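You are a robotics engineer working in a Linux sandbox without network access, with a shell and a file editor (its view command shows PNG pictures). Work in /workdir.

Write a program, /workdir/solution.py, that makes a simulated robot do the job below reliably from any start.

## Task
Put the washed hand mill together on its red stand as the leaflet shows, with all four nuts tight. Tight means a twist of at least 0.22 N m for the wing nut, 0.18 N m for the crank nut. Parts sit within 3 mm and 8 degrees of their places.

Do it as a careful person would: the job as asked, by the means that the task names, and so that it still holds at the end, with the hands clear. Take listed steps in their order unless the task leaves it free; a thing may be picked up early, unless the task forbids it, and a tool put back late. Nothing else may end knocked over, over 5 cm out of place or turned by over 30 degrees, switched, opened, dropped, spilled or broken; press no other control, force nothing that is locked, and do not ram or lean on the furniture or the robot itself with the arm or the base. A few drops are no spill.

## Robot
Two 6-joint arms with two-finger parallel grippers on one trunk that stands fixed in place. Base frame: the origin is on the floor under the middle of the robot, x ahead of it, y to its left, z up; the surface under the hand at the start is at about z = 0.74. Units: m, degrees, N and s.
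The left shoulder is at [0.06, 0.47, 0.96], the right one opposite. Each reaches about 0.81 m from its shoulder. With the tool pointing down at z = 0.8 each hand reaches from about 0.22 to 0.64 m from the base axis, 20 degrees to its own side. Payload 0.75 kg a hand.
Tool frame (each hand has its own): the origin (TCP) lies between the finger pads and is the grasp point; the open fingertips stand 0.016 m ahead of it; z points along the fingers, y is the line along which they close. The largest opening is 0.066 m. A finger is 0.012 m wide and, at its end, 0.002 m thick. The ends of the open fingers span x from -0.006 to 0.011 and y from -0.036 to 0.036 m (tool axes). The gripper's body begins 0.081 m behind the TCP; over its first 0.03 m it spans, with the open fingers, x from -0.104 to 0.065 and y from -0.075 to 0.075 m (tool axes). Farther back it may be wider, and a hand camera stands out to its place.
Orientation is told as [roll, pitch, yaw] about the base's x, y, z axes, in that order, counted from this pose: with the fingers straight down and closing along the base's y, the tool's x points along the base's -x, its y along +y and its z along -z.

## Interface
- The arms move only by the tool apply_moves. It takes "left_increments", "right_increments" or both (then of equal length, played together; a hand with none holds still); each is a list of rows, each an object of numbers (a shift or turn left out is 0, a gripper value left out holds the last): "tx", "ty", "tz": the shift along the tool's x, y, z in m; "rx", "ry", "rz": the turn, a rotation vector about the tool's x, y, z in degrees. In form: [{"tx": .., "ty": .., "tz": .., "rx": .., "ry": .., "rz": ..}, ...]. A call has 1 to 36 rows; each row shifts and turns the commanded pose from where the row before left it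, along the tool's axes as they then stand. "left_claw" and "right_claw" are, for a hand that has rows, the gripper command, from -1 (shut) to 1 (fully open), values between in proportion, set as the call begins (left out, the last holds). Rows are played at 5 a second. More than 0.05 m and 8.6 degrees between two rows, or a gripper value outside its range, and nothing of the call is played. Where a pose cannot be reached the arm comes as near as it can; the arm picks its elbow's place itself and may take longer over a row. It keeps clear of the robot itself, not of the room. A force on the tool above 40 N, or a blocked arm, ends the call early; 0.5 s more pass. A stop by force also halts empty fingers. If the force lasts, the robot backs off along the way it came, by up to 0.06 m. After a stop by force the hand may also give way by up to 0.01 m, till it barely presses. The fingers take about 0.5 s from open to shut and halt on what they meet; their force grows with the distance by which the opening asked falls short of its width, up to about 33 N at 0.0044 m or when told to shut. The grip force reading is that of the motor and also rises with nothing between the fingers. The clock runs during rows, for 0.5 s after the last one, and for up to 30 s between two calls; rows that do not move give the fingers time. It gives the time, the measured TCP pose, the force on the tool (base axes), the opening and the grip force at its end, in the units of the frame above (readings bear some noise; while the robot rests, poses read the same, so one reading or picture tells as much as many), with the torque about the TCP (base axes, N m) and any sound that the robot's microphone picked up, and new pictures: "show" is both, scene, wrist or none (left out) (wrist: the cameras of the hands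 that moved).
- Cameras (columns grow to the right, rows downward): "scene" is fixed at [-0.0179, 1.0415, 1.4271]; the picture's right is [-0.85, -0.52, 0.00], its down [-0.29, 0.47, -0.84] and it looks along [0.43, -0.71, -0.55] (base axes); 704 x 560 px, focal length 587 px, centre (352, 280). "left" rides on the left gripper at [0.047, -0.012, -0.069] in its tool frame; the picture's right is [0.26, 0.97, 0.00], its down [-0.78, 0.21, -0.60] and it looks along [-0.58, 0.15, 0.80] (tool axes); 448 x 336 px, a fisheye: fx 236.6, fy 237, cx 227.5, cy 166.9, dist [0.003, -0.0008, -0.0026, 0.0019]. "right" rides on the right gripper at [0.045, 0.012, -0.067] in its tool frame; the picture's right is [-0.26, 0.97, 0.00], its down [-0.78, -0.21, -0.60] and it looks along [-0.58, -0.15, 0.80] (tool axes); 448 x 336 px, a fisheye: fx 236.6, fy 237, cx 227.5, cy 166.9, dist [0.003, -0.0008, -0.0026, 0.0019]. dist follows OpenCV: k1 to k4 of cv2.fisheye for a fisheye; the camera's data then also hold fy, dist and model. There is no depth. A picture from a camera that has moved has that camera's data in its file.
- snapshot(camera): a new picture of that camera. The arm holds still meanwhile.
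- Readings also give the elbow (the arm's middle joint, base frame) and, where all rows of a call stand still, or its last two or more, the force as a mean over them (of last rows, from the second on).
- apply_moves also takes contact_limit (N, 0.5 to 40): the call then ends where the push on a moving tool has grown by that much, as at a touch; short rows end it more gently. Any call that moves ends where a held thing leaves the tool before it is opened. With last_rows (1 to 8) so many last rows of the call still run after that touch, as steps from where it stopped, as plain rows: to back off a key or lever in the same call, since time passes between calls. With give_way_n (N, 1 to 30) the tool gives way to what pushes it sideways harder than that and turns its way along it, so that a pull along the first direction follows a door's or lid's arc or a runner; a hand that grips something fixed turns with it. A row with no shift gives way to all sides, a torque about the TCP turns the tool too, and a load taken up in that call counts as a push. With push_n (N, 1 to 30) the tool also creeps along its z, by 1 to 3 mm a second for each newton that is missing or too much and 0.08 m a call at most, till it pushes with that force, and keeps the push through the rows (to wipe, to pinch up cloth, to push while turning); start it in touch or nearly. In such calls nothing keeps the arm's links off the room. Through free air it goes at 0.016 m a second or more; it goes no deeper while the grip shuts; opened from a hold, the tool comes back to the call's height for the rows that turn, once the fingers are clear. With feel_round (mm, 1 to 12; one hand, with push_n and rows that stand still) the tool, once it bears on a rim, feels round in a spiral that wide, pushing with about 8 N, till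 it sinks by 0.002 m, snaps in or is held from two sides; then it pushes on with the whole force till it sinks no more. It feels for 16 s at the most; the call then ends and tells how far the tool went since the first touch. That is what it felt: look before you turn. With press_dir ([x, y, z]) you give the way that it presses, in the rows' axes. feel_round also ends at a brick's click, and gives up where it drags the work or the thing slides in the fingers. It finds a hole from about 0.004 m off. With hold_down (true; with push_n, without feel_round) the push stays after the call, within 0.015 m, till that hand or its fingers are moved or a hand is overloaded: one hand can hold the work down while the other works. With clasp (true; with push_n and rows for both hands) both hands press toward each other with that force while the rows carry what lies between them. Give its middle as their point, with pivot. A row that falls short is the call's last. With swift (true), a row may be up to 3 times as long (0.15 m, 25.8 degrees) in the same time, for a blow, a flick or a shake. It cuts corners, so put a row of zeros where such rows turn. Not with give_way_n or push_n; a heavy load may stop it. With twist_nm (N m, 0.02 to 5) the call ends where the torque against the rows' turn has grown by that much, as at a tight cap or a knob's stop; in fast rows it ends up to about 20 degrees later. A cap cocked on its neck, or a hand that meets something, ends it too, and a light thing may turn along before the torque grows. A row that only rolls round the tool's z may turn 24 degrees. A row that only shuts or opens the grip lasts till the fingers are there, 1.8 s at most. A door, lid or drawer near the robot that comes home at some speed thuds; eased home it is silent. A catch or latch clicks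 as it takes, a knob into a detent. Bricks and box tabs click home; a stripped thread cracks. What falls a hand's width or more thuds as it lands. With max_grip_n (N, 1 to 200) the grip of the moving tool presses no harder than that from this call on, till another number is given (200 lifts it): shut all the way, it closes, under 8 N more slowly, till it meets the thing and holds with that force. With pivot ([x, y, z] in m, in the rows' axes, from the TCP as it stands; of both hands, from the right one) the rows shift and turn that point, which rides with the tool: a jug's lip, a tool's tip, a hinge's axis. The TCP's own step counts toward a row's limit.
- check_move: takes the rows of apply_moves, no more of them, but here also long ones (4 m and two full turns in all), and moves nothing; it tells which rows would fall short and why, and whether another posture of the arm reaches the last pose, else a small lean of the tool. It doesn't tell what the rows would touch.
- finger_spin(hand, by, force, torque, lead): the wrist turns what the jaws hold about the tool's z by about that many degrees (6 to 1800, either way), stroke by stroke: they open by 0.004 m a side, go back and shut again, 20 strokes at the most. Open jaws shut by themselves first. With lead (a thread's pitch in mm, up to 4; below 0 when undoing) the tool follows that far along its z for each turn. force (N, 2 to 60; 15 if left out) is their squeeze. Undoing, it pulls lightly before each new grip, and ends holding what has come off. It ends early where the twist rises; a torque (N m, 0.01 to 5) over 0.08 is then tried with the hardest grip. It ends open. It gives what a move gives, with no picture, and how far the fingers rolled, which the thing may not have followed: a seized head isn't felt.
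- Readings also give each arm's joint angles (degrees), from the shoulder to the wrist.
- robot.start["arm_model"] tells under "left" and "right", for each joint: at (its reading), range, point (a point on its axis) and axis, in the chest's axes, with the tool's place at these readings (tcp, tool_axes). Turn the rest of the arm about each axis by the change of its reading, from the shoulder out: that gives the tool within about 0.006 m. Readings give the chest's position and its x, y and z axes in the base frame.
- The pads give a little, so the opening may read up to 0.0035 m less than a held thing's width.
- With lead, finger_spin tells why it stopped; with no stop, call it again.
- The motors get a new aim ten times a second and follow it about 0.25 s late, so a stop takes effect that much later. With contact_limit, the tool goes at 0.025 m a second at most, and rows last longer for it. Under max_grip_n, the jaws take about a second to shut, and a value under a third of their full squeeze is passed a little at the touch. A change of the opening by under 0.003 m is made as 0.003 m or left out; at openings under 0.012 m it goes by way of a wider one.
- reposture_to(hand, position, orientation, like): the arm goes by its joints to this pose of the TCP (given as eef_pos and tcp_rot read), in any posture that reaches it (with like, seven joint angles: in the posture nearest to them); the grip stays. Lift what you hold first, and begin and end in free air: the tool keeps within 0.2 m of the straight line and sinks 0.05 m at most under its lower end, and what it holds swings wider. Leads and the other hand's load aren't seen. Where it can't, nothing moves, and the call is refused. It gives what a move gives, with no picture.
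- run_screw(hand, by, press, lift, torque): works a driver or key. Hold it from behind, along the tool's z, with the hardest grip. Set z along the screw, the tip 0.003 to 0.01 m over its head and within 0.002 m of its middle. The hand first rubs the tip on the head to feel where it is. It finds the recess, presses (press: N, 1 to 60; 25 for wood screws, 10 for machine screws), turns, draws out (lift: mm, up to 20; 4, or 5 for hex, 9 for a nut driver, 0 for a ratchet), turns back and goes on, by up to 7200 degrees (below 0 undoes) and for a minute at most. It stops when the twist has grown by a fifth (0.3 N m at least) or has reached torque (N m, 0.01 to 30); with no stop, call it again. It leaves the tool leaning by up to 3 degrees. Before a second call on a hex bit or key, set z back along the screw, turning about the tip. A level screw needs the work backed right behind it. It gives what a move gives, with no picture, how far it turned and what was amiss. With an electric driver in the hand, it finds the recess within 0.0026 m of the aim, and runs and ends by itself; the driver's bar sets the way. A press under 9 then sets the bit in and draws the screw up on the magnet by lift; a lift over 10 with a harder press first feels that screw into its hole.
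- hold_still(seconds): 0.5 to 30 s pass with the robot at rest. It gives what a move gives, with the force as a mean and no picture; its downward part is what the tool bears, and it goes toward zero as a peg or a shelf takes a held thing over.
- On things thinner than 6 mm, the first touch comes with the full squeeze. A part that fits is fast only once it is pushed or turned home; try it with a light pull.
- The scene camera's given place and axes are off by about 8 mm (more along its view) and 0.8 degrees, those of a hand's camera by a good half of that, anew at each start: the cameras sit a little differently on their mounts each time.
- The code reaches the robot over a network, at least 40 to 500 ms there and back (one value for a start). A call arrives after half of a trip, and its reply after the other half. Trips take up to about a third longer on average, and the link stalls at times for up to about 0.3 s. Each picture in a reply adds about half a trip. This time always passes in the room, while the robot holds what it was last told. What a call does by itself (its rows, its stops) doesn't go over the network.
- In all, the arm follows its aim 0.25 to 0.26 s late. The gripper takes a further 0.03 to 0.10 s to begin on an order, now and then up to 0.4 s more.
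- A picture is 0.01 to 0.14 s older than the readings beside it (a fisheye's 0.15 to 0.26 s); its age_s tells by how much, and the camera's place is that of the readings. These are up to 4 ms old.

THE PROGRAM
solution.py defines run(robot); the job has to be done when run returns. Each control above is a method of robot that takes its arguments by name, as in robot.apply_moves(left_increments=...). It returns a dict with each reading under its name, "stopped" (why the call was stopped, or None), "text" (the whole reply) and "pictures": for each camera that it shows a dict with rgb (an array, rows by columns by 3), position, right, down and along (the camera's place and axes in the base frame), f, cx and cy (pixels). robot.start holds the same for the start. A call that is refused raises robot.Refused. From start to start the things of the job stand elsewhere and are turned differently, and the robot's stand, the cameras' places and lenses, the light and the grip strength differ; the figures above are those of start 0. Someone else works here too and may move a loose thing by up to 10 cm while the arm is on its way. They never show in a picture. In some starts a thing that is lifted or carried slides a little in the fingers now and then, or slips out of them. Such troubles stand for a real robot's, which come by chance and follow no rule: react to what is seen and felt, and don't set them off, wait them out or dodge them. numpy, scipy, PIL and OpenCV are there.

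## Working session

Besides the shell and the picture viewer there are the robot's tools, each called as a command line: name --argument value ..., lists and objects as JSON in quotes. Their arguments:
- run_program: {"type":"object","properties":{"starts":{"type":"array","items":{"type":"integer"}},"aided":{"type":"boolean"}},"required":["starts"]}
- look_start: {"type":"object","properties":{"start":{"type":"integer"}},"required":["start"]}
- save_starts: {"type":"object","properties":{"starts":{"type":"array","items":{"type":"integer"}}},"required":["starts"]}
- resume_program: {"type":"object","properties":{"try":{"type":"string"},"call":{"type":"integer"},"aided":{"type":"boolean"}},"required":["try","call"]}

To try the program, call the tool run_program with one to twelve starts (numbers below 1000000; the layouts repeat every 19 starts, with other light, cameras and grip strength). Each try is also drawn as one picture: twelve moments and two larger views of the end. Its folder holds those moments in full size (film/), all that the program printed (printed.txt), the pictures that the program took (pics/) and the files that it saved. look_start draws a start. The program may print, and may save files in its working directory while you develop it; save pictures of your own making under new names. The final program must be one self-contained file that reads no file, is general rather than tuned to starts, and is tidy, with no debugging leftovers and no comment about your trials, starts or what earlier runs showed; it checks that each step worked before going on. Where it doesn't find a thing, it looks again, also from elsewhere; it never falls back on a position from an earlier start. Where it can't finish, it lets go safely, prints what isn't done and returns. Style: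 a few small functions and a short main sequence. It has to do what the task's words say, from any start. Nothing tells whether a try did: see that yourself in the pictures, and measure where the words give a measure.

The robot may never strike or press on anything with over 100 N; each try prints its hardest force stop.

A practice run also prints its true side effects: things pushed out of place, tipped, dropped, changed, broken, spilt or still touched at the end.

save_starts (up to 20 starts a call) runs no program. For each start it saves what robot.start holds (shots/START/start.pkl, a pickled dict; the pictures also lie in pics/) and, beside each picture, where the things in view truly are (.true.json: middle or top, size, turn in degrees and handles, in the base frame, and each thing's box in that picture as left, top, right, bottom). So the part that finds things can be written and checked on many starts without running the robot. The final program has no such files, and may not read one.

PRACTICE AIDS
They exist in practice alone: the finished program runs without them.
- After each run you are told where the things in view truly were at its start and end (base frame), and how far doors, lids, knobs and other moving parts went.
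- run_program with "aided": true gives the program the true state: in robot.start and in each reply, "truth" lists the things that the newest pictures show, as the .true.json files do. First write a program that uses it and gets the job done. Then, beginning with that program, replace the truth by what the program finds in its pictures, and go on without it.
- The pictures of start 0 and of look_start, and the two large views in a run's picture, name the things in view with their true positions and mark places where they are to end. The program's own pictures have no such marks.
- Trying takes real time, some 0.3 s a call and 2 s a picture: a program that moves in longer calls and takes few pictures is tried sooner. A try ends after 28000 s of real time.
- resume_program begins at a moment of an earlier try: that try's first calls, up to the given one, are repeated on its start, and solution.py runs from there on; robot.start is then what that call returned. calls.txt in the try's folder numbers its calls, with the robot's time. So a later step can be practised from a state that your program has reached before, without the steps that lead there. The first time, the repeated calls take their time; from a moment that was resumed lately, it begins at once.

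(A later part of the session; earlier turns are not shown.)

```bash
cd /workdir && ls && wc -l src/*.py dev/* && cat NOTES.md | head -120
```

```text
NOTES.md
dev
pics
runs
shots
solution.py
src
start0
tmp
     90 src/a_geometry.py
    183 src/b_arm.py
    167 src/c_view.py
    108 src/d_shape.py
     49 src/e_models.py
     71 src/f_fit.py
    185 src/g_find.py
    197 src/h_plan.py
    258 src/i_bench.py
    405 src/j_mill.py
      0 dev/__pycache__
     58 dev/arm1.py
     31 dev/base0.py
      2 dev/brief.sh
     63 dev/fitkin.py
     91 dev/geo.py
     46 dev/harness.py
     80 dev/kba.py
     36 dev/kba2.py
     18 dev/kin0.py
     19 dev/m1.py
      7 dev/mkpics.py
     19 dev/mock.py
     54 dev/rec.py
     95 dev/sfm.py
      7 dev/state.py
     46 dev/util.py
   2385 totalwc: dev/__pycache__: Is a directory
```

```bash
cd /workdir && cat src/a_geometry.py src/b_arm.py
```

```text
"""Assembles the hand mill on its stand.

The arms first calibrate themselves on the grain of the table. Every part is then found and measured by
fitting the edges of its model to the hand cameras' pictures: on the table, in the fingers and in its place.
Poses are 4 x 4 matrices in the base frame, in metres; the models are drawn in millimetres.
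"""
import itertools
from collections import namedtuple
from contextlib import contextmanager, suppress
from functools import cached_property
from operator import itemgetter

import cv2
import numpy as np
from numpy.linalg import inv, norm
from scipy.spatial.transform import Rotation

TABLE = 0.74
MM = 0.001
DEG = np.pi / 180
UP = np.array([0.0, 0.0, 1.0])
cheapest = itemgetter(0)


class Trouble(Exception):
    """A step did not work as planned."""


class Blocked(Trouble):
    """A move was not begun because something is in its way."""


class Missing(Exception):
    """Something that the job needs cannot be found."""


# ---------------------------------------------------------------- poses

def shift(x=0.0, y=0.0, z=0.0):
    pose = np.eye(4)
    pose[:3, 3] = x, y, z
    return pose


def turn(angle, axis=2):
    """A turn about the x, y or z axis, or one for each of many angles."""
    i, j = (axis + 1) % 3, (axis + 2) % 3
    pose = np.zeros(np.shape(angle) + (4, 4))
    pose[..., axis, axis] = pose[..., 3, 3] = 1
    pose[..., i, i] = pose[..., j, j] = np.cos(angle)
    pose[..., j, i] = np.sin(angle)
    pose[..., i, j] = -pose[..., j, i]
    return pose


def motion(step):
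    """The pose of a shift and a rotation vector."""
    pose = shift(*step[:3])
    pose[:3, :3] = cv2.Rodrigues(np.array(step[3:], float))[0]
    return pose


def between(start, end):
    """The shift and rotation vector from one pose to another, in the axes of the first."""
    step = inv(start) @ end
    return np.r_[step[:3, 3], Rotation.from_matrix(step[:3, :3]).as_rotvec()]


def carry(pose, points):
    return np.asarray(points) @ pose[:3, :3].T + pose[:3, 3]


def heading(pose):
    return np.arctan2(pose[1, 0], pose[0, 0])


def lean(pose):
    return np.arccos(np.clip(pose[2, 2], -1, 1))


def wrap(angle, period=2 * np.pi):
    return (angle + period / 2) % period - period / 2


def distance(a, b):
    return norm(a[:3, 3] - b[:3, 3])


def unit(vectors):
    return vectors / (norm(vectors, axis=-1, keepdims=True) + 1e-15)


# ---------------------------------------------------------------- arms

ELBOW, FOREARM, HAND = (0.05955, 0.0, 0.3), 0.3, 0.1997
LIMITS = np.radians([(-100, -60, 21, -110, 8, -170), (100, 69.5, 165, 110, 121, 170)])
SLACK = np.radians([0.1, 0.8, 0.35, 0.17, 0.08, 0.08])
SAG = np.radians([0.0, 0.45, 0.35, 0.0, -0.6, 0.0])
JITTER = np.radians([0.1, 0.2, 0.25, 0.14, 0.2, 0.17])
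STIFFNESS = np.array([43, 265, 227, 78, 37, 10.4])
ERROR_SPREAD = np.r_[[1.5 * DEG] * 6, [8 * MM] * 3, [0.5 * DEG] * 3, [2 * MM] * 3, [0.3 * DEG] * 2]
OPENING, TIP = 66 * MM, 16 * MM
ROLL = np.eye(6)[5]


def chain(q):
    """The tool's pose in the shoulder's frame, for one set of joint angles or for many."""
    a = np.moveaxis(q, -1, 0)
    return (turn(a[0]) @ turn(a[1], 1) @ shift(*ELBOW) @ turn(a[2], 1) @ shift(z=FOREARM)
            @ turn(a[3]) @ turn(a[4], 1) @ turn(a[5]) @ shift(z=HAND))


def unchain(pose):
    """The joint angles for tool poses in the shoulder's frame; not numbers where a pose is too far."""
    x, y, z = np.moveaxis(pose[..., :3, 3] - HAND * pose[..., :3, 2], -1, 0)
    upper, crook, pan = norm(ELBOW), np.arctan2(ELBOW[0], ELBOW[2]), np.arctan2(y, x)
    with np.errstate(invalid='ignore'):
        bend = np.arccos((x * x + y * y + z * z - upper ** 2 - FOREARM ** 2) / (2 * upper * FOREARM))
    pitch = np.arctan2(np.hypot(x, y), z) - np.arctan2(FOREARM * np.sin(bend), upper + FOREARM * np.cos(bend))
    wrist = turn(-pitch - bend, 1) @ turn(-pan) @ pose
    return np.stack([pan, pitch - crook, bend + crook, np.arctan2(wrist[..., 1, 2], wrist[..., 0, 2]),
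                     np.arccos(np.clip(wrist[..., 2, 2], -1, 1)),
                     np.arctan2(wrist[..., 2, 1], -wrist[..., 2, 0])], -1)


def reachable(q):
    return np.all((q > LIMITS[0]) & (q < LIMITS[1]), axis=-1)


def claw(gap):
    return min(2 * gap / OPENING - 1, 1)


def picture_pose(picture):
    pose = shift(*picture['position'])
    pose[:3, :3] = Rotation.from_matrix(np.c_[picture['right'], picture['down'], picture['along']]).as_matrix()
    return pose


class Arm:
    """One arm. `error` holds what calibration finds: joint offsets, the camera's mount, the shoulder's place.
    `lead` holds how far each joint's order must run ahead of it: against its weight, and against friction.
    `load` is the thing in its fingers, taken from `source` with `grip`; `hold` is the tool's pose in the load's frame."""

    def __init__(self, robot, side):
        self.robot, self.side = robot, side
        self.outward = 1 if side == 'left' else -1
        self.shoulder = shift(0.06, 0.47 * self.outward, 0.96)
        self.error = np.zeros(len(ERROR_SPREAD))
        self.load = self.grip = self.hold = self.source = self.wood = None
        self.lead, self.doubt = np.c_[-SAG, SLACK], JITTER[:, None, None] ** 2 * np.diag([9, 0.1])
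        self.read(robot.start)
        self.order = self.q - SAG
        self.mount = inv(self.shoulder @ chain(self.q)) @ picture_pose(robot.start['pictures'][side])

    def read(self, reply):
        pose = shift(*reply[self.side + '_eef_pos'])
        pose[:3, :3] = Rotation.from_euler('xyz', reply[self.side + '_tcp_rot'], degrees=True).as_matrix()
        angles = np.delete(np.radians(reply[self.side + '_joint angles']), 2)
        angles[[0, 3, 5]] *= -self.outward
        self.q = self.blend(angles, pose @ turn(np.pi, 1))
        self.gap = reply[self.side + '_finger_gap']
        self.reply = reply

    def blend(self, q, pose):
        """The joint angles that agree best with both the angles and the tool pose as read."""
        here, weight = chain(q), np.array([3, 3, 3, 1, 1, 1])
        slope = np.array([between(here, there) for there in chain(q + 1e-5 * np.eye(6))]) * weight / 1e-5
        miss = between(self.shoulder @ here, pose) * weight
        return q + np.linalg.solve(slope @ slope.T + np.eye(6), slope @ miss)

    def base(self, error):
        return self.shoulder @ motion(np.r_[error[12:], 0])

    def tool(self, q=None):
        """Where the tool truly is."""
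        return self.base(self.error) @ chain((self.q if q is None else q) + self.error[:6])

    def camera(self, q, error):
        return self.base(error) @ chain(q + error[:6]) @ self.mount @ motion(error[6:12])

    def joints(self, pose):
        return unchain(inv(self.base(self.error)) @ pose) - self.error[:6]

    def bearing(self, point):
        return np.arctan2(point[1] - self.shoulder[1, 3], point[0] - self.shoulder[0, 3])

    def call(self, orders, rest=0, claw=None, **options):
        """Plays joint orders as rows, then some rows at rest."""
        poses = chain(np.array([self.order, *orders]))
        steps = [between(a, b) / np.repeat([1, DEG], 3) for a, b in zip(poses, poses[1:])] + [np.zeros(6)] * rest
        rows = [dict(zip(('tx', 'ty', 'tz', 'rx', 'ry', 'rz'), step.tolist())) for step in steps]
        if claw is not None:
            options[self.side + '_claw'] = float(claw)
        self.order = orders[-1] if len(orders) else self.order
        for first in range(0, len(rows), 36):
            wanted = {k: v for k, v in options.items() if k != 'show' or first + 36 >= len(rows)}
            self.read(self.robot.apply_moves(**{self.side + '_increments': rows[first:first + 36]}, **wanted))
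            if self.reply['stopped'] or 'out of reach' in self.reply['text']:
                self.order = self.q.copy()
                raise Trouble(f"the {self.side} arm was stopped ({self.reply['stopped'] or 'out of reach'})")

    def follow(self, path, pace=40 * MM, rest=1, free=True, **options):
        """Goes through joint postures, with at most `pace` a row. In free air it learns the leads."""
        orders, last, order, side = [], self.q, self.order, np.zeros(6)
        for q in path:
            side = np.where(abs(q - last) > 0.03 * DEG, np.sign(q - last), side)
            aim = q + self.lead[:, 0] + side * self.lead[:, 1]
            probe = chain(np.linspace(order, aim, 9))
            steps = np.array([between(a, b) for a, b in zip(probe, probe[1:])]) * 8
            rows = max(norm(steps[:, :3], axis=1).max() / pace, norm(steps[:, 3:], axis=1).max() / (8 * DEG))
            orders += list(np.linspace(order, aim, int(rows) + 2)[1:])
            last, order = q, aim
        way = abs(last - self.q)[:5].max() / DEG
        self.doubt += JITTER[:, None, None] ** 2 * np.diag([0.25 + way / 8, 0.02 + way / 200]) ** 2
        self.call(orders, rest, **options)
        if free:
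            self.learn(np.c_[np.ones(6), side], last - self.q)

    def learn(self, share, miss):
        """A Kalman step for each joint's two leads."""
        pull = np.einsum('nij,nj->ni', self.doubt, share)
        gain = pull / ((pull * share).sum(1) + JITTER ** 2 * np.where(share[:, 1], 1, 2))[:, None]
        self.lead, self.doubt = self.lead + gain * miss[:, None], self.doubt - gain[..., None] * pull[:, None]
        self.lead[:, 1] = np.clip(self.lead[:, 1], 0.5 * SLACK, 2.5 * SLACK)

    def glide(self, pose, pace=6 * MM, **options):
        """Goes to a pose along a straight line."""
        here = self.tool()
        step = between(here, pose)
        count = int(max(norm(step[:3]) / (10 * MM), norm(step[3:]) / (6 * DEG))) + 1
        path = self.joints(np.array([here @ motion(step * (k + 1) / count) for k in range(count)]))
        if not reachable(path).all():
            raise Trouble(f'the {self.side} arm cannot reach that far')
        self.follow(path, pace, **options)

    def settle(self, pose, level, upright, tries=5):
        """Goes to a pose until the fingertips are within these distances of their place."""
        for _ in range(tries):
            miss = carry(self.tool(), TIP * UP) - carry(pose, TIP * UP)
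            if norm(miss[:2]) < level and abs(miss[2]) < upright:
                return
            self.glide(pose)

    def roll(self, angle, wait=0, pace=20 * DEG, **options):
        """Turns the last joint alone, after some rows at rest."""
        shares = np.r_[np.zeros(wait), np.linspace(0, 1, int(abs(angle) / pace) + 2)[1:]]
        self.call(self.order + shares[:, None] * angle * ROLL, **options)

    @contextmanager
    def pressing(self, force):
        """Lets the soft joints press with a force on what the fingers hold."""
        levers = (self.tool(self.q + 1e-5 * np.eye(6)) - self.tool())[:, :3, 3] / 1e-5
        offset, shares = levers @ force / STIFFNESS, np.array([[0.3], [0.7], [1.0]])
        self.call(self.order + shares * offset)
        yield
        self.call(self.order - shares * offset)

    def twist(self):
        """The torque against a forward roll."""
        return -self.tool()[:3, 2] @ self.reply[self.side + '_moment']

    def open(self, gap):
        self.call([], 2, claw=claw(gap))

    def shut(self, grip):
        """Shuts the fingers, and tells whether they have met something as wide as the grip."""
        self.call([], 3, claw=-1, max_grip_n=grip.squeeze)
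        return max(grip.width - 5 * MM, 0.5 * MM) < self.gap < grip.width + 3 * MM

    def look(self):
        self.call([], 1, show='wrist')
        return View(self)
```

```bash
cd /workdir && cat src/c_view.py src/d_shape.py src/e_models.py
```

```text
# ---------------------------------------------------------------- pictures and calibration

class View:
    """The newest picture of an arm's fisheye camera."""

    def __init__(self, arm):
        picture = arm.reply['pictures'][arm.side]
        self.arm, self.gap, self.rgb = arm, arm.gap, np.ascontiguousarray(picture['rgb'][..., :3], np.uint8)
        self.focal = np.array([picture['f'], picture['fy']])
        self.centre = np.array([picture['cx'], picture['cy']])
        self.bend = np.r_[np.array(picture['dist'])[::-1], 1]
        self.q = arm.blend(arm.q, picture_pose(picture) @ inv(arm.mount))
        self.pose = arm.camera(self.q, arm.error)

    @property
    def eye(self):
        return self.pose[:3, 3]

    @property
    def fingers(self):
        return fingers(self.arm.tool(self.q), self.gap)

    @cached_property
    def gradients(self):
        smooth = cv2.GaussianBlur(self.rgb.astype(np.float32), (0, 0), 0.6)
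        return [cv2.Scharr(smooth, -1, *axis).astype(np.int16) for axis in ((1, 0), (0, 1))]

    @cached_property
    def colours(self):
        """The picture's colours against the table's, and a last channel that is 0 where the fingers are."""
        rows, columns = np.indices(self.rgb.shape[:2])
        clear = (np.hypot(columns - self.centre[0], rows - self.centre[1]) < 1.05 * self.focal[0]).astype(np.uint8)
        for finger in self.fingers:
            cv2.fillConvexPoly(clear, cv2.convexHull(self.project(finger.skin).astype(np.int32)), 0)
        colours = chroma(self.rgb) - self.arm.wood
        colours[(self.rgb[..., 0] > 240) & (colours[..., 1] > -0.17)] = 0
        return np.dstack([colours, cv2.erode(clear, np.ones((7, 7), np.uint8))])

    def shows(self, points, blockers=()):
        """Which points lie within the picture with nothing in front of them."""
        pixels = self.project(points)
        shown = np.all((pixels > 4) & (pixels < np.array(self.rgb.shape[1::-1]) - 5), axis=-1)
        shown &= norm(pixels - self.centre, axis=-1) < 1.05 * self.focal[0]
        for thing in blockers:
            shown[shown] = ~thing.hides(self.eye, points[shown])
        return shown

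    def project(self, points):
        local = (points - self.eye) @ self.pose[:3, :3]
        aside = np.hypot(local[..., 0], local[..., 1]) + 1e-12
        angle = np.minimum(np.arctan2(aside, local[..., 2]), 1.4)
        scale = angle * np.polyval(self.bend, angle * angle) / aside
        return self.centre + self.focal * local[..., :2] * scale[..., None]

    def sample(self, image, pixels, outside=0):
        """The image's values at these pixels."""
        spots = pixels.reshape(-1, pixels.shape[-2], 2).astype(np.float32)
        values = cv2.remap(image, spots, None, cv2.INTER_LINEAR, borderValue=[outside] * 4)
        return values.reshape(pixels.shape[:-1] + image.shape[2:])


def chroma(rgb):
    """Logarithms of red over green, of green over blue and of the brightness."""
    level = np.log(cv2.GaussianBlur(rgb.astype(np.float32), (0, 0), 0.8) + 6)
    return np.dstack([level[..., 0] - level[..., 1], level[..., 1] - level[..., 2], level.mean(2)])


def wood_colour(views):
    colours = np.vstack([chroma(view.rgb)[:170:4, ::4].reshape(-1, 3) for view in views])
    red = np.concatenate([view.rgb[:170:4, ::4, 0].ravel() for view in views])
    wooden = (colours[:, 2] > 4.3) & (colours[:, 1] > 0.2) & (colours[:, 1] < 0.6)
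    unclipped = wooden & (red <= max(np.percentile(red[wooden], 25), 230))
    return np.array([*np.median(colours[unclipped, :2], axis=0), np.median(colours[wooden, 2])])


def grain_map(view):
    """The table's grain as seen from above in 1 mm cells: the map, where it is valid, and its first cell."""
    colour = chroma(view.rgb) - view.arm.wood
    bare = (abs(colour[..., 0]) < 0.12) & (abs(colour[..., 1]) < 0.2) & (colour[..., 2] > -0.9)
    bare = cv2.erode(bare.astype(np.uint8), np.ones((5, 5), np.uint8)).astype(np.float32)
    first = np.round(view.eye[:2] / MM).astype(int) - 300
    points = np.dstack([*((np.mgrid[:600, :600] + first[:, None, None]) * MM), np.full((600, 600), TABLE)])
    pixels = view.project(points)
    valid = view.sample(bare, pixels) > 0.99
    valid &= norm(points - view.eye, axis=2) ** 2 / (view.eye[2] - TABLE) < 2.8 * MM * view.focal[0]
    weight = valid.astype(np.float32)
    grey = view.sample(np.log(view.rgb[..., 1:].mean(2, dtype=np.float32) + 8), pixels) * weight
    fine, broad = [cv2.GaussianBlur(grey, (0, 0), s) / (cv2.GaussianBlur(weight, (0, 0), s) + 1e-4) for s in (1, 6)]
    return ((fine - broad) * weight).astype(np.float16), cv2.blur(weight, (41, 41)) > 0.88, first


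def match_grain(one, other, radius, half=20):
    """Patches of grain found in both maps: their two places and how sharply they are fixed."""
    cells = np.argwhere(one[1][::24, ::24]) * 24
    theirs = cells + one[2] - other[2]
    inside = (np.minimum(cells - half, theirs - half - radius).min(1) >= 0)
    inside &= np.maximum(cells + half, theirs + half + radius).max(1) < 600
    for (i, j), (k, m) in zip(cells[inside], theirs[inside]):
        if not other[1][k, m]:
            continue
        patch = one[0][i - half:i + half + 1, j - half:j + half + 1]
        area = other[0][k - half - radius:k + half + radius + 1, m - half - radius:m + half + radius + 1]
        score = cv2.matchTemplate(area.astype(np.float32), patch.astype(np.float32), cv2.TM_CCOEFF_NORMED)
        y, x = np.unravel_index(score.argmax(), score.shape)
        if score[y, x] < 0.7 or min(y, x) < 1 or max(y, x) >= 2 * radius:
            continue
        s = score[y - 1:y + 2, x - 1:x + 2]
        skew = (s[0, 2] + s[2, 0] - s[0, 0] - s[2, 2]) / 4
        curve = np.array([[2 * s[1, 1] - s[0, 1] - s[2, 1], skew], [skew, 2 * s[1, 1] - s[1, 0] - s[1, 2]]])
        sharp, axes = np.linalg.eigh(curve)
        if sharp[0] > 1e-4:
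            fine = np.clip(np.linalg.solve(curve, [s[2, 1] - s[0, 1], s[1, 2] - s[1, 0]]) / 2, -1, 1)
            there = other[2] + (k + y - radius, m + x - radius) + fine
            yield (one[2] + (i, j)) * MM, there * MM, (axes * np.sqrt(sharp / 0.1)).T


def grain_ties(views, radius):
    """For pairs of overlapping views: the rays of the second to shared patches, and matrices that turn the
    first one's lines of sight to these patches into misses, in units of their accuracy."""
    maps = [grain_map(view) for view in views]
    areas = [set(map(tuple, (np.argwhere(m[1][::20, ::20]) * 20 + m[2]) // 20)) for m in maps]
    ties = []
    for i, view in enumerate(views):
        partners = sorted(set(range(len(views))) - {i}, key=lambda j: -len(areas[i] & areas[j]))
        for j in partners[:4] + [j for j in partners[4:] if views[j].arm is not view.arm][:2]:
            found = list(match_grain(maps[i], maps[j], radius))
            if found:
                mine, theirs, sharp = map(np.array, zip(*found))
                mine, theirs = [np.c_[p, np.full(len(p), TABLE)] - v.eye for p, v in ((mine, view), (theirs, views[j]))]
                flatten = np.dstack([np.tile(np.eye(2), (len(mine), 1, 1)), -mine[:, :2] / mine[:, 2:]])
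                gauge = sharp @ flatten @ view.pose[:3, :3] * norm(mine, axis=1)[:, None, None] / (0.3 * MM)
                ties.append((np.full(len(mine), i), np.full(len(mine), j), theirs @ views[j].pose[:3, :3], gauge))
    if not ties:
        raise Trouble("the table's grain cannot be made out")
    return [np.concatenate(column) for column in zip(*ties)]


def calibrate(arms, views, radii=(45, 30, 10, 5)):
    """Finds the arms' errors that make the table's grain agree between all views."""
    def misses(errors):
        errors = dict(zip(arms, errors.reshape(len(arms), -1)))
        poses = np.array([view.arm.camera(view.q, errors[view.arm]) for view in views])
        a, b = poses[first], poses[second]
        sight = np.einsum('nij,nj->ni', b[:, :3, :3], rays)
        points = b[:, :3, 3] + sight * (TABLE - b[:, 2:3, 3]) / sight[:, 2:]
        return np.einsum('nij,nj->ni', gauge, unit(np.einsum('nji,nj->ni', a[:, :3, :3], points - a[:, :3, 3])))

    for arm in arms:
        arm.wood = wood_colour([view for view in views if view.arm is arm])
    errors = np.concatenate([arm.error for arm in arms])
    prior = np.tile(ERROR_SPREAD, len(arms)) ** -2
    for radius in radii:
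        first, second, rays, gauge = grain_ties(views, radius)
        miss = misses(errors)
        slope = np.array([(misses(errors + step) - miss).ravel() for step in 1e-6 * np.eye(len(errors))]) / 1e-6
        for scale in np.geomspace(2 * radius, 1.2, 20):
            size = (miss ** 2).sum(1) / scale ** 2
            weighted = slope * np.repeat(1 / (1 + size) / (1 + size / 9), 2) / max(1, scale / 3) ** 2
            errors = errors - np.linalg.solve(weighted @ slope.T + np.diag(prior), weighted @ miss.ravel() + prior * errors)
            miss = misses(errors)
        for arm, error in zip(arms, errors.reshape(len(arms), -1)):
            arm.error = error
        for view in views:
            view.pose = view.arm.camera(view.q, view.arm.error)
    return np.median(norm(miss, axis=1))


# ---------------------------------------------------------------- shapes

def lathe(*profile, at=(0, 0), count=36):
    """A solid of rings (radius, z). A third number makes a ring a hexagon, with that radius to its flats."""
    angle = np.arange(count) * 2 * np.pi / count
    radii = [r / np.cos(angle % (60 * DEG) - 30 * DEG) if hexagon else r for r, _, *hexagon in profile]
    return np.array([np.c_[at[0] + r * np.cos(angle), at[1] + r * np.sin(angle), np.full(count, ring[1])]
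                     for r, ring in zip(radii, profile)])


def loft(sections):
    """A solid through convex sections, closed at both ends."""
    sections = np.array(sections, float)
    ends = np.broadcast_to(sections.mean(1, keepdims=True), sections.shape)
    return np.concatenate([ends[:1], sections, ends[-1:]])


def slab(outline, half):
    return loft([[(x, y, z) for x, z in outline] for y in (-half, half)])


def box(x0, x1, half, z0, z1):
    return slab([(x0, z0), (x1, z0), (x1, z1), (x0, z1)], half)


def around(solid, *degrees):
    return [carry(turn(angle * DEG), solid) for angle in degrees]


def fractions(count):
    return (np.arange(count) + 0.5) / count


class Shape:
    """Solids as triangles, as samples of their edges and as points all over their skin."""

    def __init__(self, *solids, step=2 * MM):
        quads, edges = [], []
        for a in solids:
            b = np.roll(a, -1, 1)
            c, d = np.roll(b, -1, 0), np.roll(a, -1, 0)
            normal = np.cross(c - a, d - b)
            outward = np.sign((normal * a).sum())
            normal = unit(normal) * outward
            quads.append(np.stack([a, b, c, d][::int(outward)], 2).reshape(-1, 4, 3) * MM)
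            edges += [np.stack([a * MM, end * MM, normal, np.roll(normal, 1, axis)], 2).reshape(-1, 4, 3)
                      for axis, end in enumerate((b, d))]
        quads, edges = np.concatenate(quads), np.concatenate(edges)
        self.triangles = np.concatenate([quads[:, :3], quads[:, [0, 2, 3]]])
        self.skin = np.vstack([self.sprinkle(*quad, 0.8 * step) for quad in quads])
        self.centre = np.average(self.triangles.sum(1) / 4, 0, np.linalg.det(self.triangles))
        self.radius = norm(self.skin - self.centre, axis=1).max()
        start, end, left, right = edges.transpose(1, 0, 2)
        length, bend = norm(end - start, axis=1), (left * right).sum(1)
        real = (bend < 0.9999) & (length > 0.2 * MM) & (norm(left, axis=1) * norm(right, axis=1) > 0.5)
        counts = np.maximum(np.round(length / step), 1).astype(int) * real
        which = np.repeat(np.arange(len(edges)), counts)
        self.points = start[which] + np.concatenate([fractions(n) for n in counts if n])[:, None] * (end - start)[which]
        self.tangents, self.sides, self.sharp = unit(end - start)[which], edges[which, 2:], bend[which] < 0.8
        self.weights = np.minimum(length[which] / counts[which] / step, 1)

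    @staticmethod
    def sprinkle(a, b, c, d, step):
        u = fractions(int(np.ceil(max(norm(b - a), norm(c - d)) / step)))[:, None, None]
        v = fractions(int(np.ceil(max(norm(d - a), norm(c - b)) / step)))[:, None]
        return ((a + u * (b - a)) * (1 - v) + (d + u * (c - d)) * v).reshape(-1, 3)

    def hides(self, eye, points):
        """Which of the points it hides from an eye; all in its own frame."""
        sight, hidden = points - eye, np.zeros(len(points), bool)
        along = np.clip(sight @ (self.centre - eye) / (sight * sight).sum(1), 0, 1)
        near = np.flatnonzero(norm(eye + along[:, None] * sight - self.centre, axis=1) < self.radius)
        if len(near):
            corners = self.triangles - eye
            duals = np.cross(np.roll(corners, -1, 1), np.roll(corners, -2, 1))
            volume = (duals[:, 0] * corners[:, 0]).sum(1)
            duals = (duals[volume < -1e-13] / volume[volume < -1e-13, None, None]).transpose(1, 0, 2)
            for some in np.array_split(near, len(near) // 200 + 1):
                shares = duals.astype(np.float32) @ sight[some].T.astype(np.float32)
                behind = shares.sum(0) > 1 + 0.5 * MM / norm(sight[some], axis=1)
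                hidden[some] = ((shares.min(0) > 0.001) & behind).any(0)
        return hidden

    def outline(self, eye):
        """The edge samples on its silhouette and on creases that face the eye."""
        facing = ((eye - self.points)[:, None] * self.sides).sum(2) > 0
        return np.flatnonzero((facing[:, 0] != facing[:, 1]) | (self.sharp & facing[:, 0]))


class Thing:
    """A model at a pose."""

    def __init__(self, name, pose):
        self.name, self.shape, self.pose = name, SHAPES[name], pose

    @property
    def centre(self):
        return carry(self.pose, self.shape.centre)

    @property
    def skin(self):
        return carry(self.pose, self.shape.skin)

    def hides(self, eye, points):
        back = inv(self.pose)
        return self.shape.hides(carry(back, eye), carry(back, points))


# ---------------------------------------------------------------- the mill and the gripper

POST = 82
WING = [(7.4, 1.7), (17.8, 9), (19.3, 19.5), (17.2, 22), (11.1, 22), (6.7, 10.5)]
CHUTE = slab([(-100, 28), (-52, 47), (-52, 61), (-100, 42.5)], 1)
FINGER = loft([[(x0, y0, z), (x1, y0, z), (x1, y1, z), (x0, y1, z)] for x0, x1, y0, y1, z in [
    (-3, 8, 0, 2, 16), (-24, 28, 2, 22, -42), (-24, 28, 2.5, 26, -52), (-16, 20, 3, 28, -57), (-16, 20, 3, 30, -75)]])
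SHAPES = {
    'finger': Shape(FINGER, step=4 * MM),
    'thumb': Shape(FINGER * (1, -1, 1), step=4 * MM),
    'stand': Shape(lathe((13, 0), (102, 0), (102, 8), (64, 8), (64, 44), (51.5, 44), (51.5, 50), (13, 50), count=72),
                   *around(lathe((0, 8), (11.5, 8), (11.5, 60), (4, 60), (4, 114), (0, 114), at=(POST, 0), count=18),
                           0, 120, 240),
                   *around(lathe((0, 8), (6.2, 8), (6.2, 13), (0, 13), at=(86, 0), count=12), 60, 150, 210, 300),
                   slab([(-100, 28), (-52, 47), (-52, 49), (-100, 30)], 16.5), CHUTE + (0, 17.5, 0), CHUTE - (0, 17.5, 0)),
    'block': Shape(box(-23, 77, 22, 0, 30), lathe((13, 29), (13.1, 29), (13.1, 30.1), (13, 30.1), at=(52, 0)),
                   box(-44.3, -23, 11, 0, 3), box(77, 98.3, 11, 0, 3)),
    'bush': Shape(lathe((7.45, 0), (11.7, 0), (11.7, 18), (17, 18), (17, 28), (7.45, 28))),
    'shaft': Shape(lathe((0, 0), (6.4, 0), (6.4, 26), (14, 26), (14, 29), (7.5, 29, 6), (7.5, 139, 6), (4.7, 139, 6),
                         (4.7, 151, 6), (4, 151), (4, 163), (0, 163))),
    'sweeper': Shape(lathe((8.7, 11, 6), (16, 11), (16, 23), (8.7, 23, 6)),
                     *around(box(20, 49, 2, 0, 16), 30, 150, 270), *around(box(15, 21, 2, 12, 15.9), 30, 150, 270)),
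    'round plate': Shape(lathe((8.9, 0, 6), (48, 0), (48, 7.3), (15.6, 7.3), (15.6, 18), (8.9, 18, 6), count=48)),
    'auger': Shape(lathe((8.5, 0, 6), (15, 0), (15, 40), (8.5, 40, 6))),
    'guard': Shape(loft(around(np.array([(54, 0, 0), (58, 0, 0), (58, 0, 40), (54, 0, 40)]), *np.linspace(-157, 157, 48)))),
    'spacer': Shape(lathe((5.1, 0), (9, 0), (9, 26), (5.1, 26))),
    'eared plate': Shape(lathe((24, 0), (50, 0), (50, 7), (29, 7), (29, 19), (24, 19), count=48),
                         *around(lathe((5.3, 0), (12, 0), (12, 7), (5.3, 7), at=(POST, 0), count=24), 0, 120, 240),
                         *around(box(48, 73, 7.7, 0, 7), 0, 120, 240)),
    'buffer': Shape(lathe((4.95, 0), (11, 0), (11, 9), (4.95, 9))),
    'wing nut': Shape(lathe((4.2, 0), (8.4, 0), (8.4, 11.5), (4.2, 11.5), count=24),
                      *around(slab(WING, 1.5), 0, 180), step=1.5 * MM),
    'hopper': Shape(lathe((30, 0), (33, 0), (33, 12), (56, 70), (53, 70), (30, 12), count=48)),
    'crank': Shape(lathe((5.8, 0, 6), (13, 0), (13, 13.5), (5.8, 13.5, 6)), box(11, 96, 6.7, 0, 5.5),
                   lathe((0, 5.5), (6, 5.5), (12.7, 37), (8, 58), (0, 60), at=(89.5, 0), count=24)),
    'crank nut': Shape(lathe((4.1, 0), (10.6, 0), (10.6, 6.4), (15.7, 6.4), (15.7, 18), (4.1, 18))),
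}
RED, BRASS, IRON, STEEL = (0.7, 0.0, -0.8), (0.14, 0.65, -0.6), (-0.14, -0.3, -0.5), (-0.14, -0.28, -0.1)
COLOURS = {'stand': RED, 'block': STEEL, 'shaft': (-0.03, -0.05, -0.6), 'hopper': RED, 'eared plate': IRON,
           'round plate': IRON, 'guard': BRASS, 'crank': RED, 'sweeper': (-0.5, 0.1, -0.6), 'crank nut': (-0.6, -0.8, -0.3),
           'auger': STEEL, 'bush': BRASS, 'spacer': BRASS, 'buffer': (-0.06, -0.17, -1.1), 'wing nut': STEEL}
PERIODS = {'stand': 360, 'block': 360, 'shaft': 60, 'eared plate': 120, 'round plate': 60, 'guard': 360,
           'crank': 360, 'sweeper': 120, 'auger': 60, 'wing nut': 180}


def fingers(tool, gap):
    return [Thing('finger', tool @ shift(y=gap / 2)), Thing('thumb', tool @ shift(y=-gap / 2))]
```

```bash
cd /workdir && cat src/f_fit.py src/g_find.py
```

```text
# ---------------------------------------------------------------- fitting models to pictures

def spread(x, y, z, rx, ry, rz):
    """How far a pose may be off, given in millimetres and degrees."""
    return np.array([x * MM, y * MM, z * MM, rx * DEG, ry * DEG, rz * DEG])


def visible_edges(things, view, others):
    """Points on the things' edges that a view shows, their directions and their weights."""
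    samples = []
    for thing in things:
        some = thing.shape.outline(carry(inv(thing.pose), view.eye))
        samples.append(np.c_[carry(thing.pose, thing.shape.points[some]),
                             thing.shape.tangents[some] @ thing.pose[:3, :3].T, thing.shape.weights[some]])
    samples = np.vstack(samples)
    samples = samples[view.shows(samples[:, :3], [*view.fingers, *things, *others])]
    return samples[:, :3], samples[:, 3:6], samples[:, 6]


def edge_peaks(view, pixels, normals, reach):
    """Along each normal: the distances at which the picture has an edge across it, and how clear each is."""
    steps = np.arange(-reach, reach + 0.1, 0.5)
    gx, gy = [view.sample(g, pixels[:, None] + steps[:, None] * normals[:, None]) / 32 for g in view.gradients]
    nx, ny = normals.T[..., None, None]
    strength = np.maximum(norm(gx * nx + gy * ny, axis=2) - 0.7 * norm(gx * ny - gy * nx, axis=2), 0)
    a, b, c = strength[:, :-2], strength[:, 1:-1], strength[:, 2:]
    peak = (b > a) & (b >= c)
    offsets = steps[1:-1] + peak * 0.25 * (a - c) / np.minimum(a - 2 * b + c, -1e-6)
    return offsets, peak * b * b / (b * b + 36) * np.sqrt(np.minimum(b, 40) / 20)


def edge_rows(view, points, tangents, frame, reach):
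    """How the edges move across themselves in the picture as `frame` moves, and the peaks near them."""
    pixels = view.project(points)
    normals = unit(view.project(points + 0.1 * MM * tangents) - pixels)[:, ::-1] * (1, -1)
    push = ((view.project(points + 1e-5 * frame[:3, :3].T[:, None]) - pixels) * normals).sum(2).T / 1e-5
    return np.c_[push, np.cross(carry(inv(frame), points), push)], *edge_peaks(view, pixels, normals, reach)


def fit(things, views, frame, leeway, others=(), reach=6):
    """The motion of things as one, with `leeway` in the axes of `frame`, that lays their edges on those in the
    pictures, and the share of their edges that the pictures then bear out."""
    seen = [(view, *visible_edges(things, view, others)) for view in views]
    seen = [entry for entry in seen if len(entry[1]) > 5]
    if not seen:
        return np.eye(4), 0.0
    weights, state = np.concatenate([entry[3] for entry in seen]), np.zeros(6)
    for blurs in np.geomspace(reach / 2, 0.6, 12).reshape(3, 4):
        move = frame @ motion(state) @ inv(frame)
        rows = [edge_rows(view, carry(move, points), tangents @ move[:3, :3].T, move @ frame, round(2 * blurs[0]) + 1)
                for view, points, tangents, _ in seen]
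        slope, offsets, clear = map(np.concatenate, zip(*rows))
        step = np.zeros(6)
        for blur in np.repeat(blurs, 2):
            pull = clear * np.exp(-0.5 * ((offsets - (slope @ step)[:, None]) / blur) ** 2)
            total = pull.sum(1)
            trust = weights * total / (total + 0.15)
            aim = (pull * offsets).sum(1) / (total + 1e-9)
            step = np.linalg.solve(slope.T * trust @ slope + np.diag(leeway ** -2),
                                   slope.T @ (trust * aim) - state / leeway ** 2)
        state = between(np.eye(4), motion(state) @ motion(step))
    return frame @ motion(state) @ inv(frame), trust.sum() / weights.sum()


def adjust(thing, views, leeway, others=(), reach=6):
    """Fits one thing, with `leeway` about its middle and in the base's axes."""
    move, support = fit([thing], views, shift(*thing.centre), leeway, others, reach)
    thing.pose = move @ thing.pose
    return support


# ---------------------------------------------------------------- finding things

SURE, LIKELY = 0.58, 0.4
REVERSIBLE = ('spacer', 'buffer', 'auger', 'guard')
PLAINNESS = {'block': 0.01, 'shaft': 0.01, 'stand': 0.1}
CELL, CORNER, CELLS = 2 * MM, np.array([0.1, -0.85]), (420, 950)
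X, Y = np.indices(CELLS) * CELL + CORNER[:, None, None]


def cells(points):
    """The map cells that points lie over."""
    return tuple(np.clip(((points[..., i] - CORNER[i]) / CELL + 0.5).astype(int), 0, CELLS[i] - 1) for i in (0, 1))


def disc(radius):
    return cv2.getStructuringElement(cv2.MORPH_ELLIPSE, (2 * radius + 1,) * 2)


def height_map(things):
    heights = np.zeros(CELLS, np.float32)
    for thing in things:
        skin = thing.skin
        np.maximum.at(heights, cells(skin), (skin[:, 2] - TABLE).astype(np.float32))
    return heights


def hull(mask):
    points = cv2.convexHull(np.argwhere(mask)[:, ::-1].astype(np.int32))
    return cv2.fillConvexPoly(np.zeros(CELLS, np.uint8), points, 1) > 0


def clearance(free):
    """Each cell's distance from the nearest one that is not free."""
    return cv2.distanceTransform(free.astype(np.uint8), cv2.DIST_L2, 5) * CELL


def mosaic(views, level):
    """The mean colour that the views see at each cell, at a height over the table."""
    total = np.zeros(CELLS + (4,), np.float32)
    for view in views:
        window = tuple(slice(max(c - 170, 0), min(c + 170, n)) for c, n in zip(cells(view.eye), CELLS))
        points = np.dstack([X[window], Y[window], np.full(X[window].shape, TABLE + level)])
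        colour = view.sample(view.colours, view.project(points))
        weight = (colour[..., 3] > 0.99) * (view.eye[2] - TABLE) ** 3 / norm(points - view.eye, axis=2) ** 5
        total[window] += colour * weight[..., None]
    return np.where(total[..., 3:] > 0.01, total[..., :3] / (total[..., 3:] + 1e-9), np.float32(9))


def likeness(colours, name):
    """From 0 for the table's colour or any other to 1 for that of the named thing."""
    scale = np.array([0.06, 0.08, 0.45], np.float32)
    colours, own = colours / scale, np.array(COLOURS[name], np.float32) / scale
    share = np.clip(colours @ own / (own @ own), 0, 1.5)
    stray = norm(colours - share[..., None] * own, axis=-1) / (1 + 0.1 * norm(own))
    return np.minimum(share, 1) * np.exp(-0.5 * stray ** 2)


def resting_poses(shape):
    """The ways in which a shape can lie on the table, rolled about its x axis; upright comes first."""
    poses = turn(np.arange(0, 360, 2) * DEG, 0) @ shift(*-shape.centre)
    depth = -(poses[:, 2, :3] @ shape.skin[::3].T).min(1) - poses[:, 2, 3]
    stable = [k for k in range(91) if depth[k] <= np.roll(depth, 8 - k)[:17].min()]
    return [shift(z=TABLE + depth[k]) @ poses[k] for k in [0, *(k for k in stable if k > 10)]]


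def stencil(shape, pose):
    """Weights for the cells round a thing, positive on its lower faces and negative beside it, and their height."""
    reach = int(shape.radius / CELL) + 6
    top, skin = np.zeros((2 * reach + 1,) * 2, np.float32), carry(pose, shape.skin)
    np.maximum.at(top, tuple(np.round(skin[:, :2].T / CELL).astype(int) + reach), skin[:, 2] - TABLE + 1e-5)
    level = 0.75 * np.percentile(top[top > 0], 10)
    own, body = (top > 0) & (top < level + 24 * MM), (top > 0).astype(np.uint8)
    beside = cv2.dilate(body, disc(4)) > cv2.dilate(body, disc(1))
    return (own / own.sum() - 1.1 * beside / beside.sum()).astype(np.float32), level


def nearest_views(views, point, count=6):
    views = [view for view in views if view.shows(point[None], view.fingers)[0]]
    return sorted(views, key=lambda view: norm(view.eye - point))[:count]


def leaflet_heights(views, things):
    """The heights of the leaflet, which leans back from its foot behind the stand."""
    colours, x, y = mosaic(views, 0), X - things[0].pose[0, 3], Y - things[0].pose[1, 3]
    paper = (colours[..., 1] < -0.14) & (colours[..., 2] > -0.5) & (x > 0.12) & (abs(y) < 0.5) & (height_map(things) == 0)
    paper = cv2.morphologyEx(paper.astype(np.uint8), cv2.MORPH_OPEN, disc(2))
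    outlines, foot = cv2.findContours(paper, cv2.RETR_EXTERNAL, cv2.CHAIN_APPROX_SIMPLE)[0], np.zeros(CELLS, np.uint8)
    outlines = [outline for outline in outlines if cv2.arcLength(outline, True) * CELL > 0.3]
    if outlines:
        cv2.fillConvexPoly(foot, cv2.convexHull(np.vstack(outlines)), 1)
    behind = np.maximum.accumulate(cv2.dilate(foot, np.ones((5, 31), np.uint8)), 0)
    return np.minimum(np.cumsum(behind, 0) * CELL * 1.8, 0.28).astype(np.float32)


def colour_share(thing, views, others):
    """How much of what the views show of a thing has its colour."""
    skin, shares = thing.skin[::len(thing.shape.skin) // 300], []
    for view in views:
        shown = skin[view.shows(skin, [*view.fingers, thing, *others])]
        if len(shown):
            shares += list(likeness(view.sample(view.colours, view.project(shown))[:, :3], thing.name))
    return np.mean(shares) if shares else 0.0


def weigh(thing, views, others, heights):
    """Fits a thing that may be some millimetres off, and tells how well the pictures then bear it out.
    It may tilt only where it lies on its side or over something else."""
    adjust(thing, views, spread(4, 4, 2, 0.1, 0.1, 10), others)
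    loose = lean(thing.pose) % np.pi > 10 * DEG or heights[cells(thing.skin)].any()
    tilt = min(1.2 * MM / thing.shape.radius ** 2, 4) if loose else 0.02
    support = adjust(thing, views, spread(2, 2, 2, tilt, tilt, 5), others, 3)
    return support * min(colour_share(thing, views, others) / PLAINNESS.get(thing.name, 0.25), 1)


def best_turn(thing, views, others, degrees):
    """Turns a thing about its own axis to whichever of these angles the pictures bear out best."""
    trials = []
    for angle in degrees:
        turned = Thing(thing.name, thing.pose @ turn(angle * DEG))
        move, support = fit([turned], views, turned.pose, spread(1, 1, 0.3, 0.1, 0.1, 6), others, 4)
        trials.append((support, move @ turned.pose))
    thing.pose = max(trials, key=lambda trial: trial[0])[1]


class Search:
    """Looks for things in a set of views: first by their colour as seen from above, then by their edges."""

    def __init__(self, views, area):
        self.views, self.area, self.mosaics = views, area, {}

    def hints(self, name, rest, free):
        """Likely poses of a thing that lies in this way, with their scores."""
        shape = SHAPES[name]
        level = round(stencil(shape, rest)[1] / (7 * MM))
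        if level not in self.mosaics:
            self.mosaics[level] = mosaic(self.views, level * 7 * MM)
        like = likeness(self.mosaics[level], name) * free
        period = PERIODS.get(name, 1) if abs(rest[2, 2]) > 0.99 else 360
        best, yaws = np.zeros(CELLS, np.float32), np.zeros(CELLS)
        for yaw in np.arange(0, period * DEG, min(15 * DEG, 8 * MM / shape.radius)):
            score = cv2.filter2D(like, -1, stencil(shape, turn(yaw) @ rest)[0], borderType=cv2.BORDER_CONSTANT)
            yaws[score > best] = yaw
            best = np.maximum(best, score)
        peaks = map(tuple, np.argwhere((best == cv2.dilate(best, disc(5))) & (best > 0.06)))
        return [(best[c], shift(*(CORNER + np.array(c) * CELL)) @ turn(yaws[c]) @ rest) for c in peaks]

    def trials(self, name, pose, others, heights):
        """The thing fitted from a hint: as it is, turned where its colour hides its turn, and perched on something."""
        thing = Thing(name, pose)
        views = nearest_views(self.views, thing.centre)
        others = [other for other in others if norm(other.centre - thing.centre) < 0.25]
        if name == 'stand':
            weigh(thing, views, others, heights)
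            best_turn(thing, views[:3], others, range(0, 120, 10))
            best_turn(thing, views, others, (0, 120, 240))
        if name == 'auger':
            adjust(thing, views, spread(4, 4, 2, 0.1, 0.1, 10), others)
            best_turn(thing, views, others, (0, 20, 40))
        second = pose @ shift(x=54 * MM) @ turn(np.pi) if name == 'block' else shift(z=8 * MM) @ pose
        for thing in (thing, Thing(name, second)):
            merit = weigh(thing, views, others, heights)
            yield merit * np.mean(thing.skin[:, 2] - TABLE > heights[cells(thing.skin)] - 3 * MM) ** 2, thing

    def find(self, name, count, others, fallen=False):
        """Up to `count` things of one name that are not among the others, with their merits."""
        alike = [other for other in others if likeness(np.array(COLOURS[other.name]), name) > 0.4]
        heights = height_map(others)
        free = self.area & (heights < 12 * MM) & (cv2.dilate(height_map(alike), disc(2)) == 0)
        rests = resting_poses(SHAPES[name])
        rests = rests[:len(rests) - (name in REVERSIBLE)] if fallen else rests[name == 'wing nut':][:1]
        hints = sorted((hint for rest in rests for hint in self.hints(name, rest, free)), key=lambda hint: -hint[0])
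        found = []
        for _, pose in hints[:(count + 10) * len(rests)]:
            for merit, thing in self.trials(name, pose, others, heights):
                found.append((merit, thing))
                if merit > SURE:
                    break
            found.sort(key=lambda entry: -entry[0])
            found = [entry for k, entry in enumerate(found)
                     if all(norm(entry[1].centre - better.centre) > 14 * MM for _, better in found[:k])]
            if sum(merit > SURE for merit, _ in found) >= count and not fallen:
                break
        return [(merit, thing) for merit, thing in found[:count] if merit > LIKELY]
```

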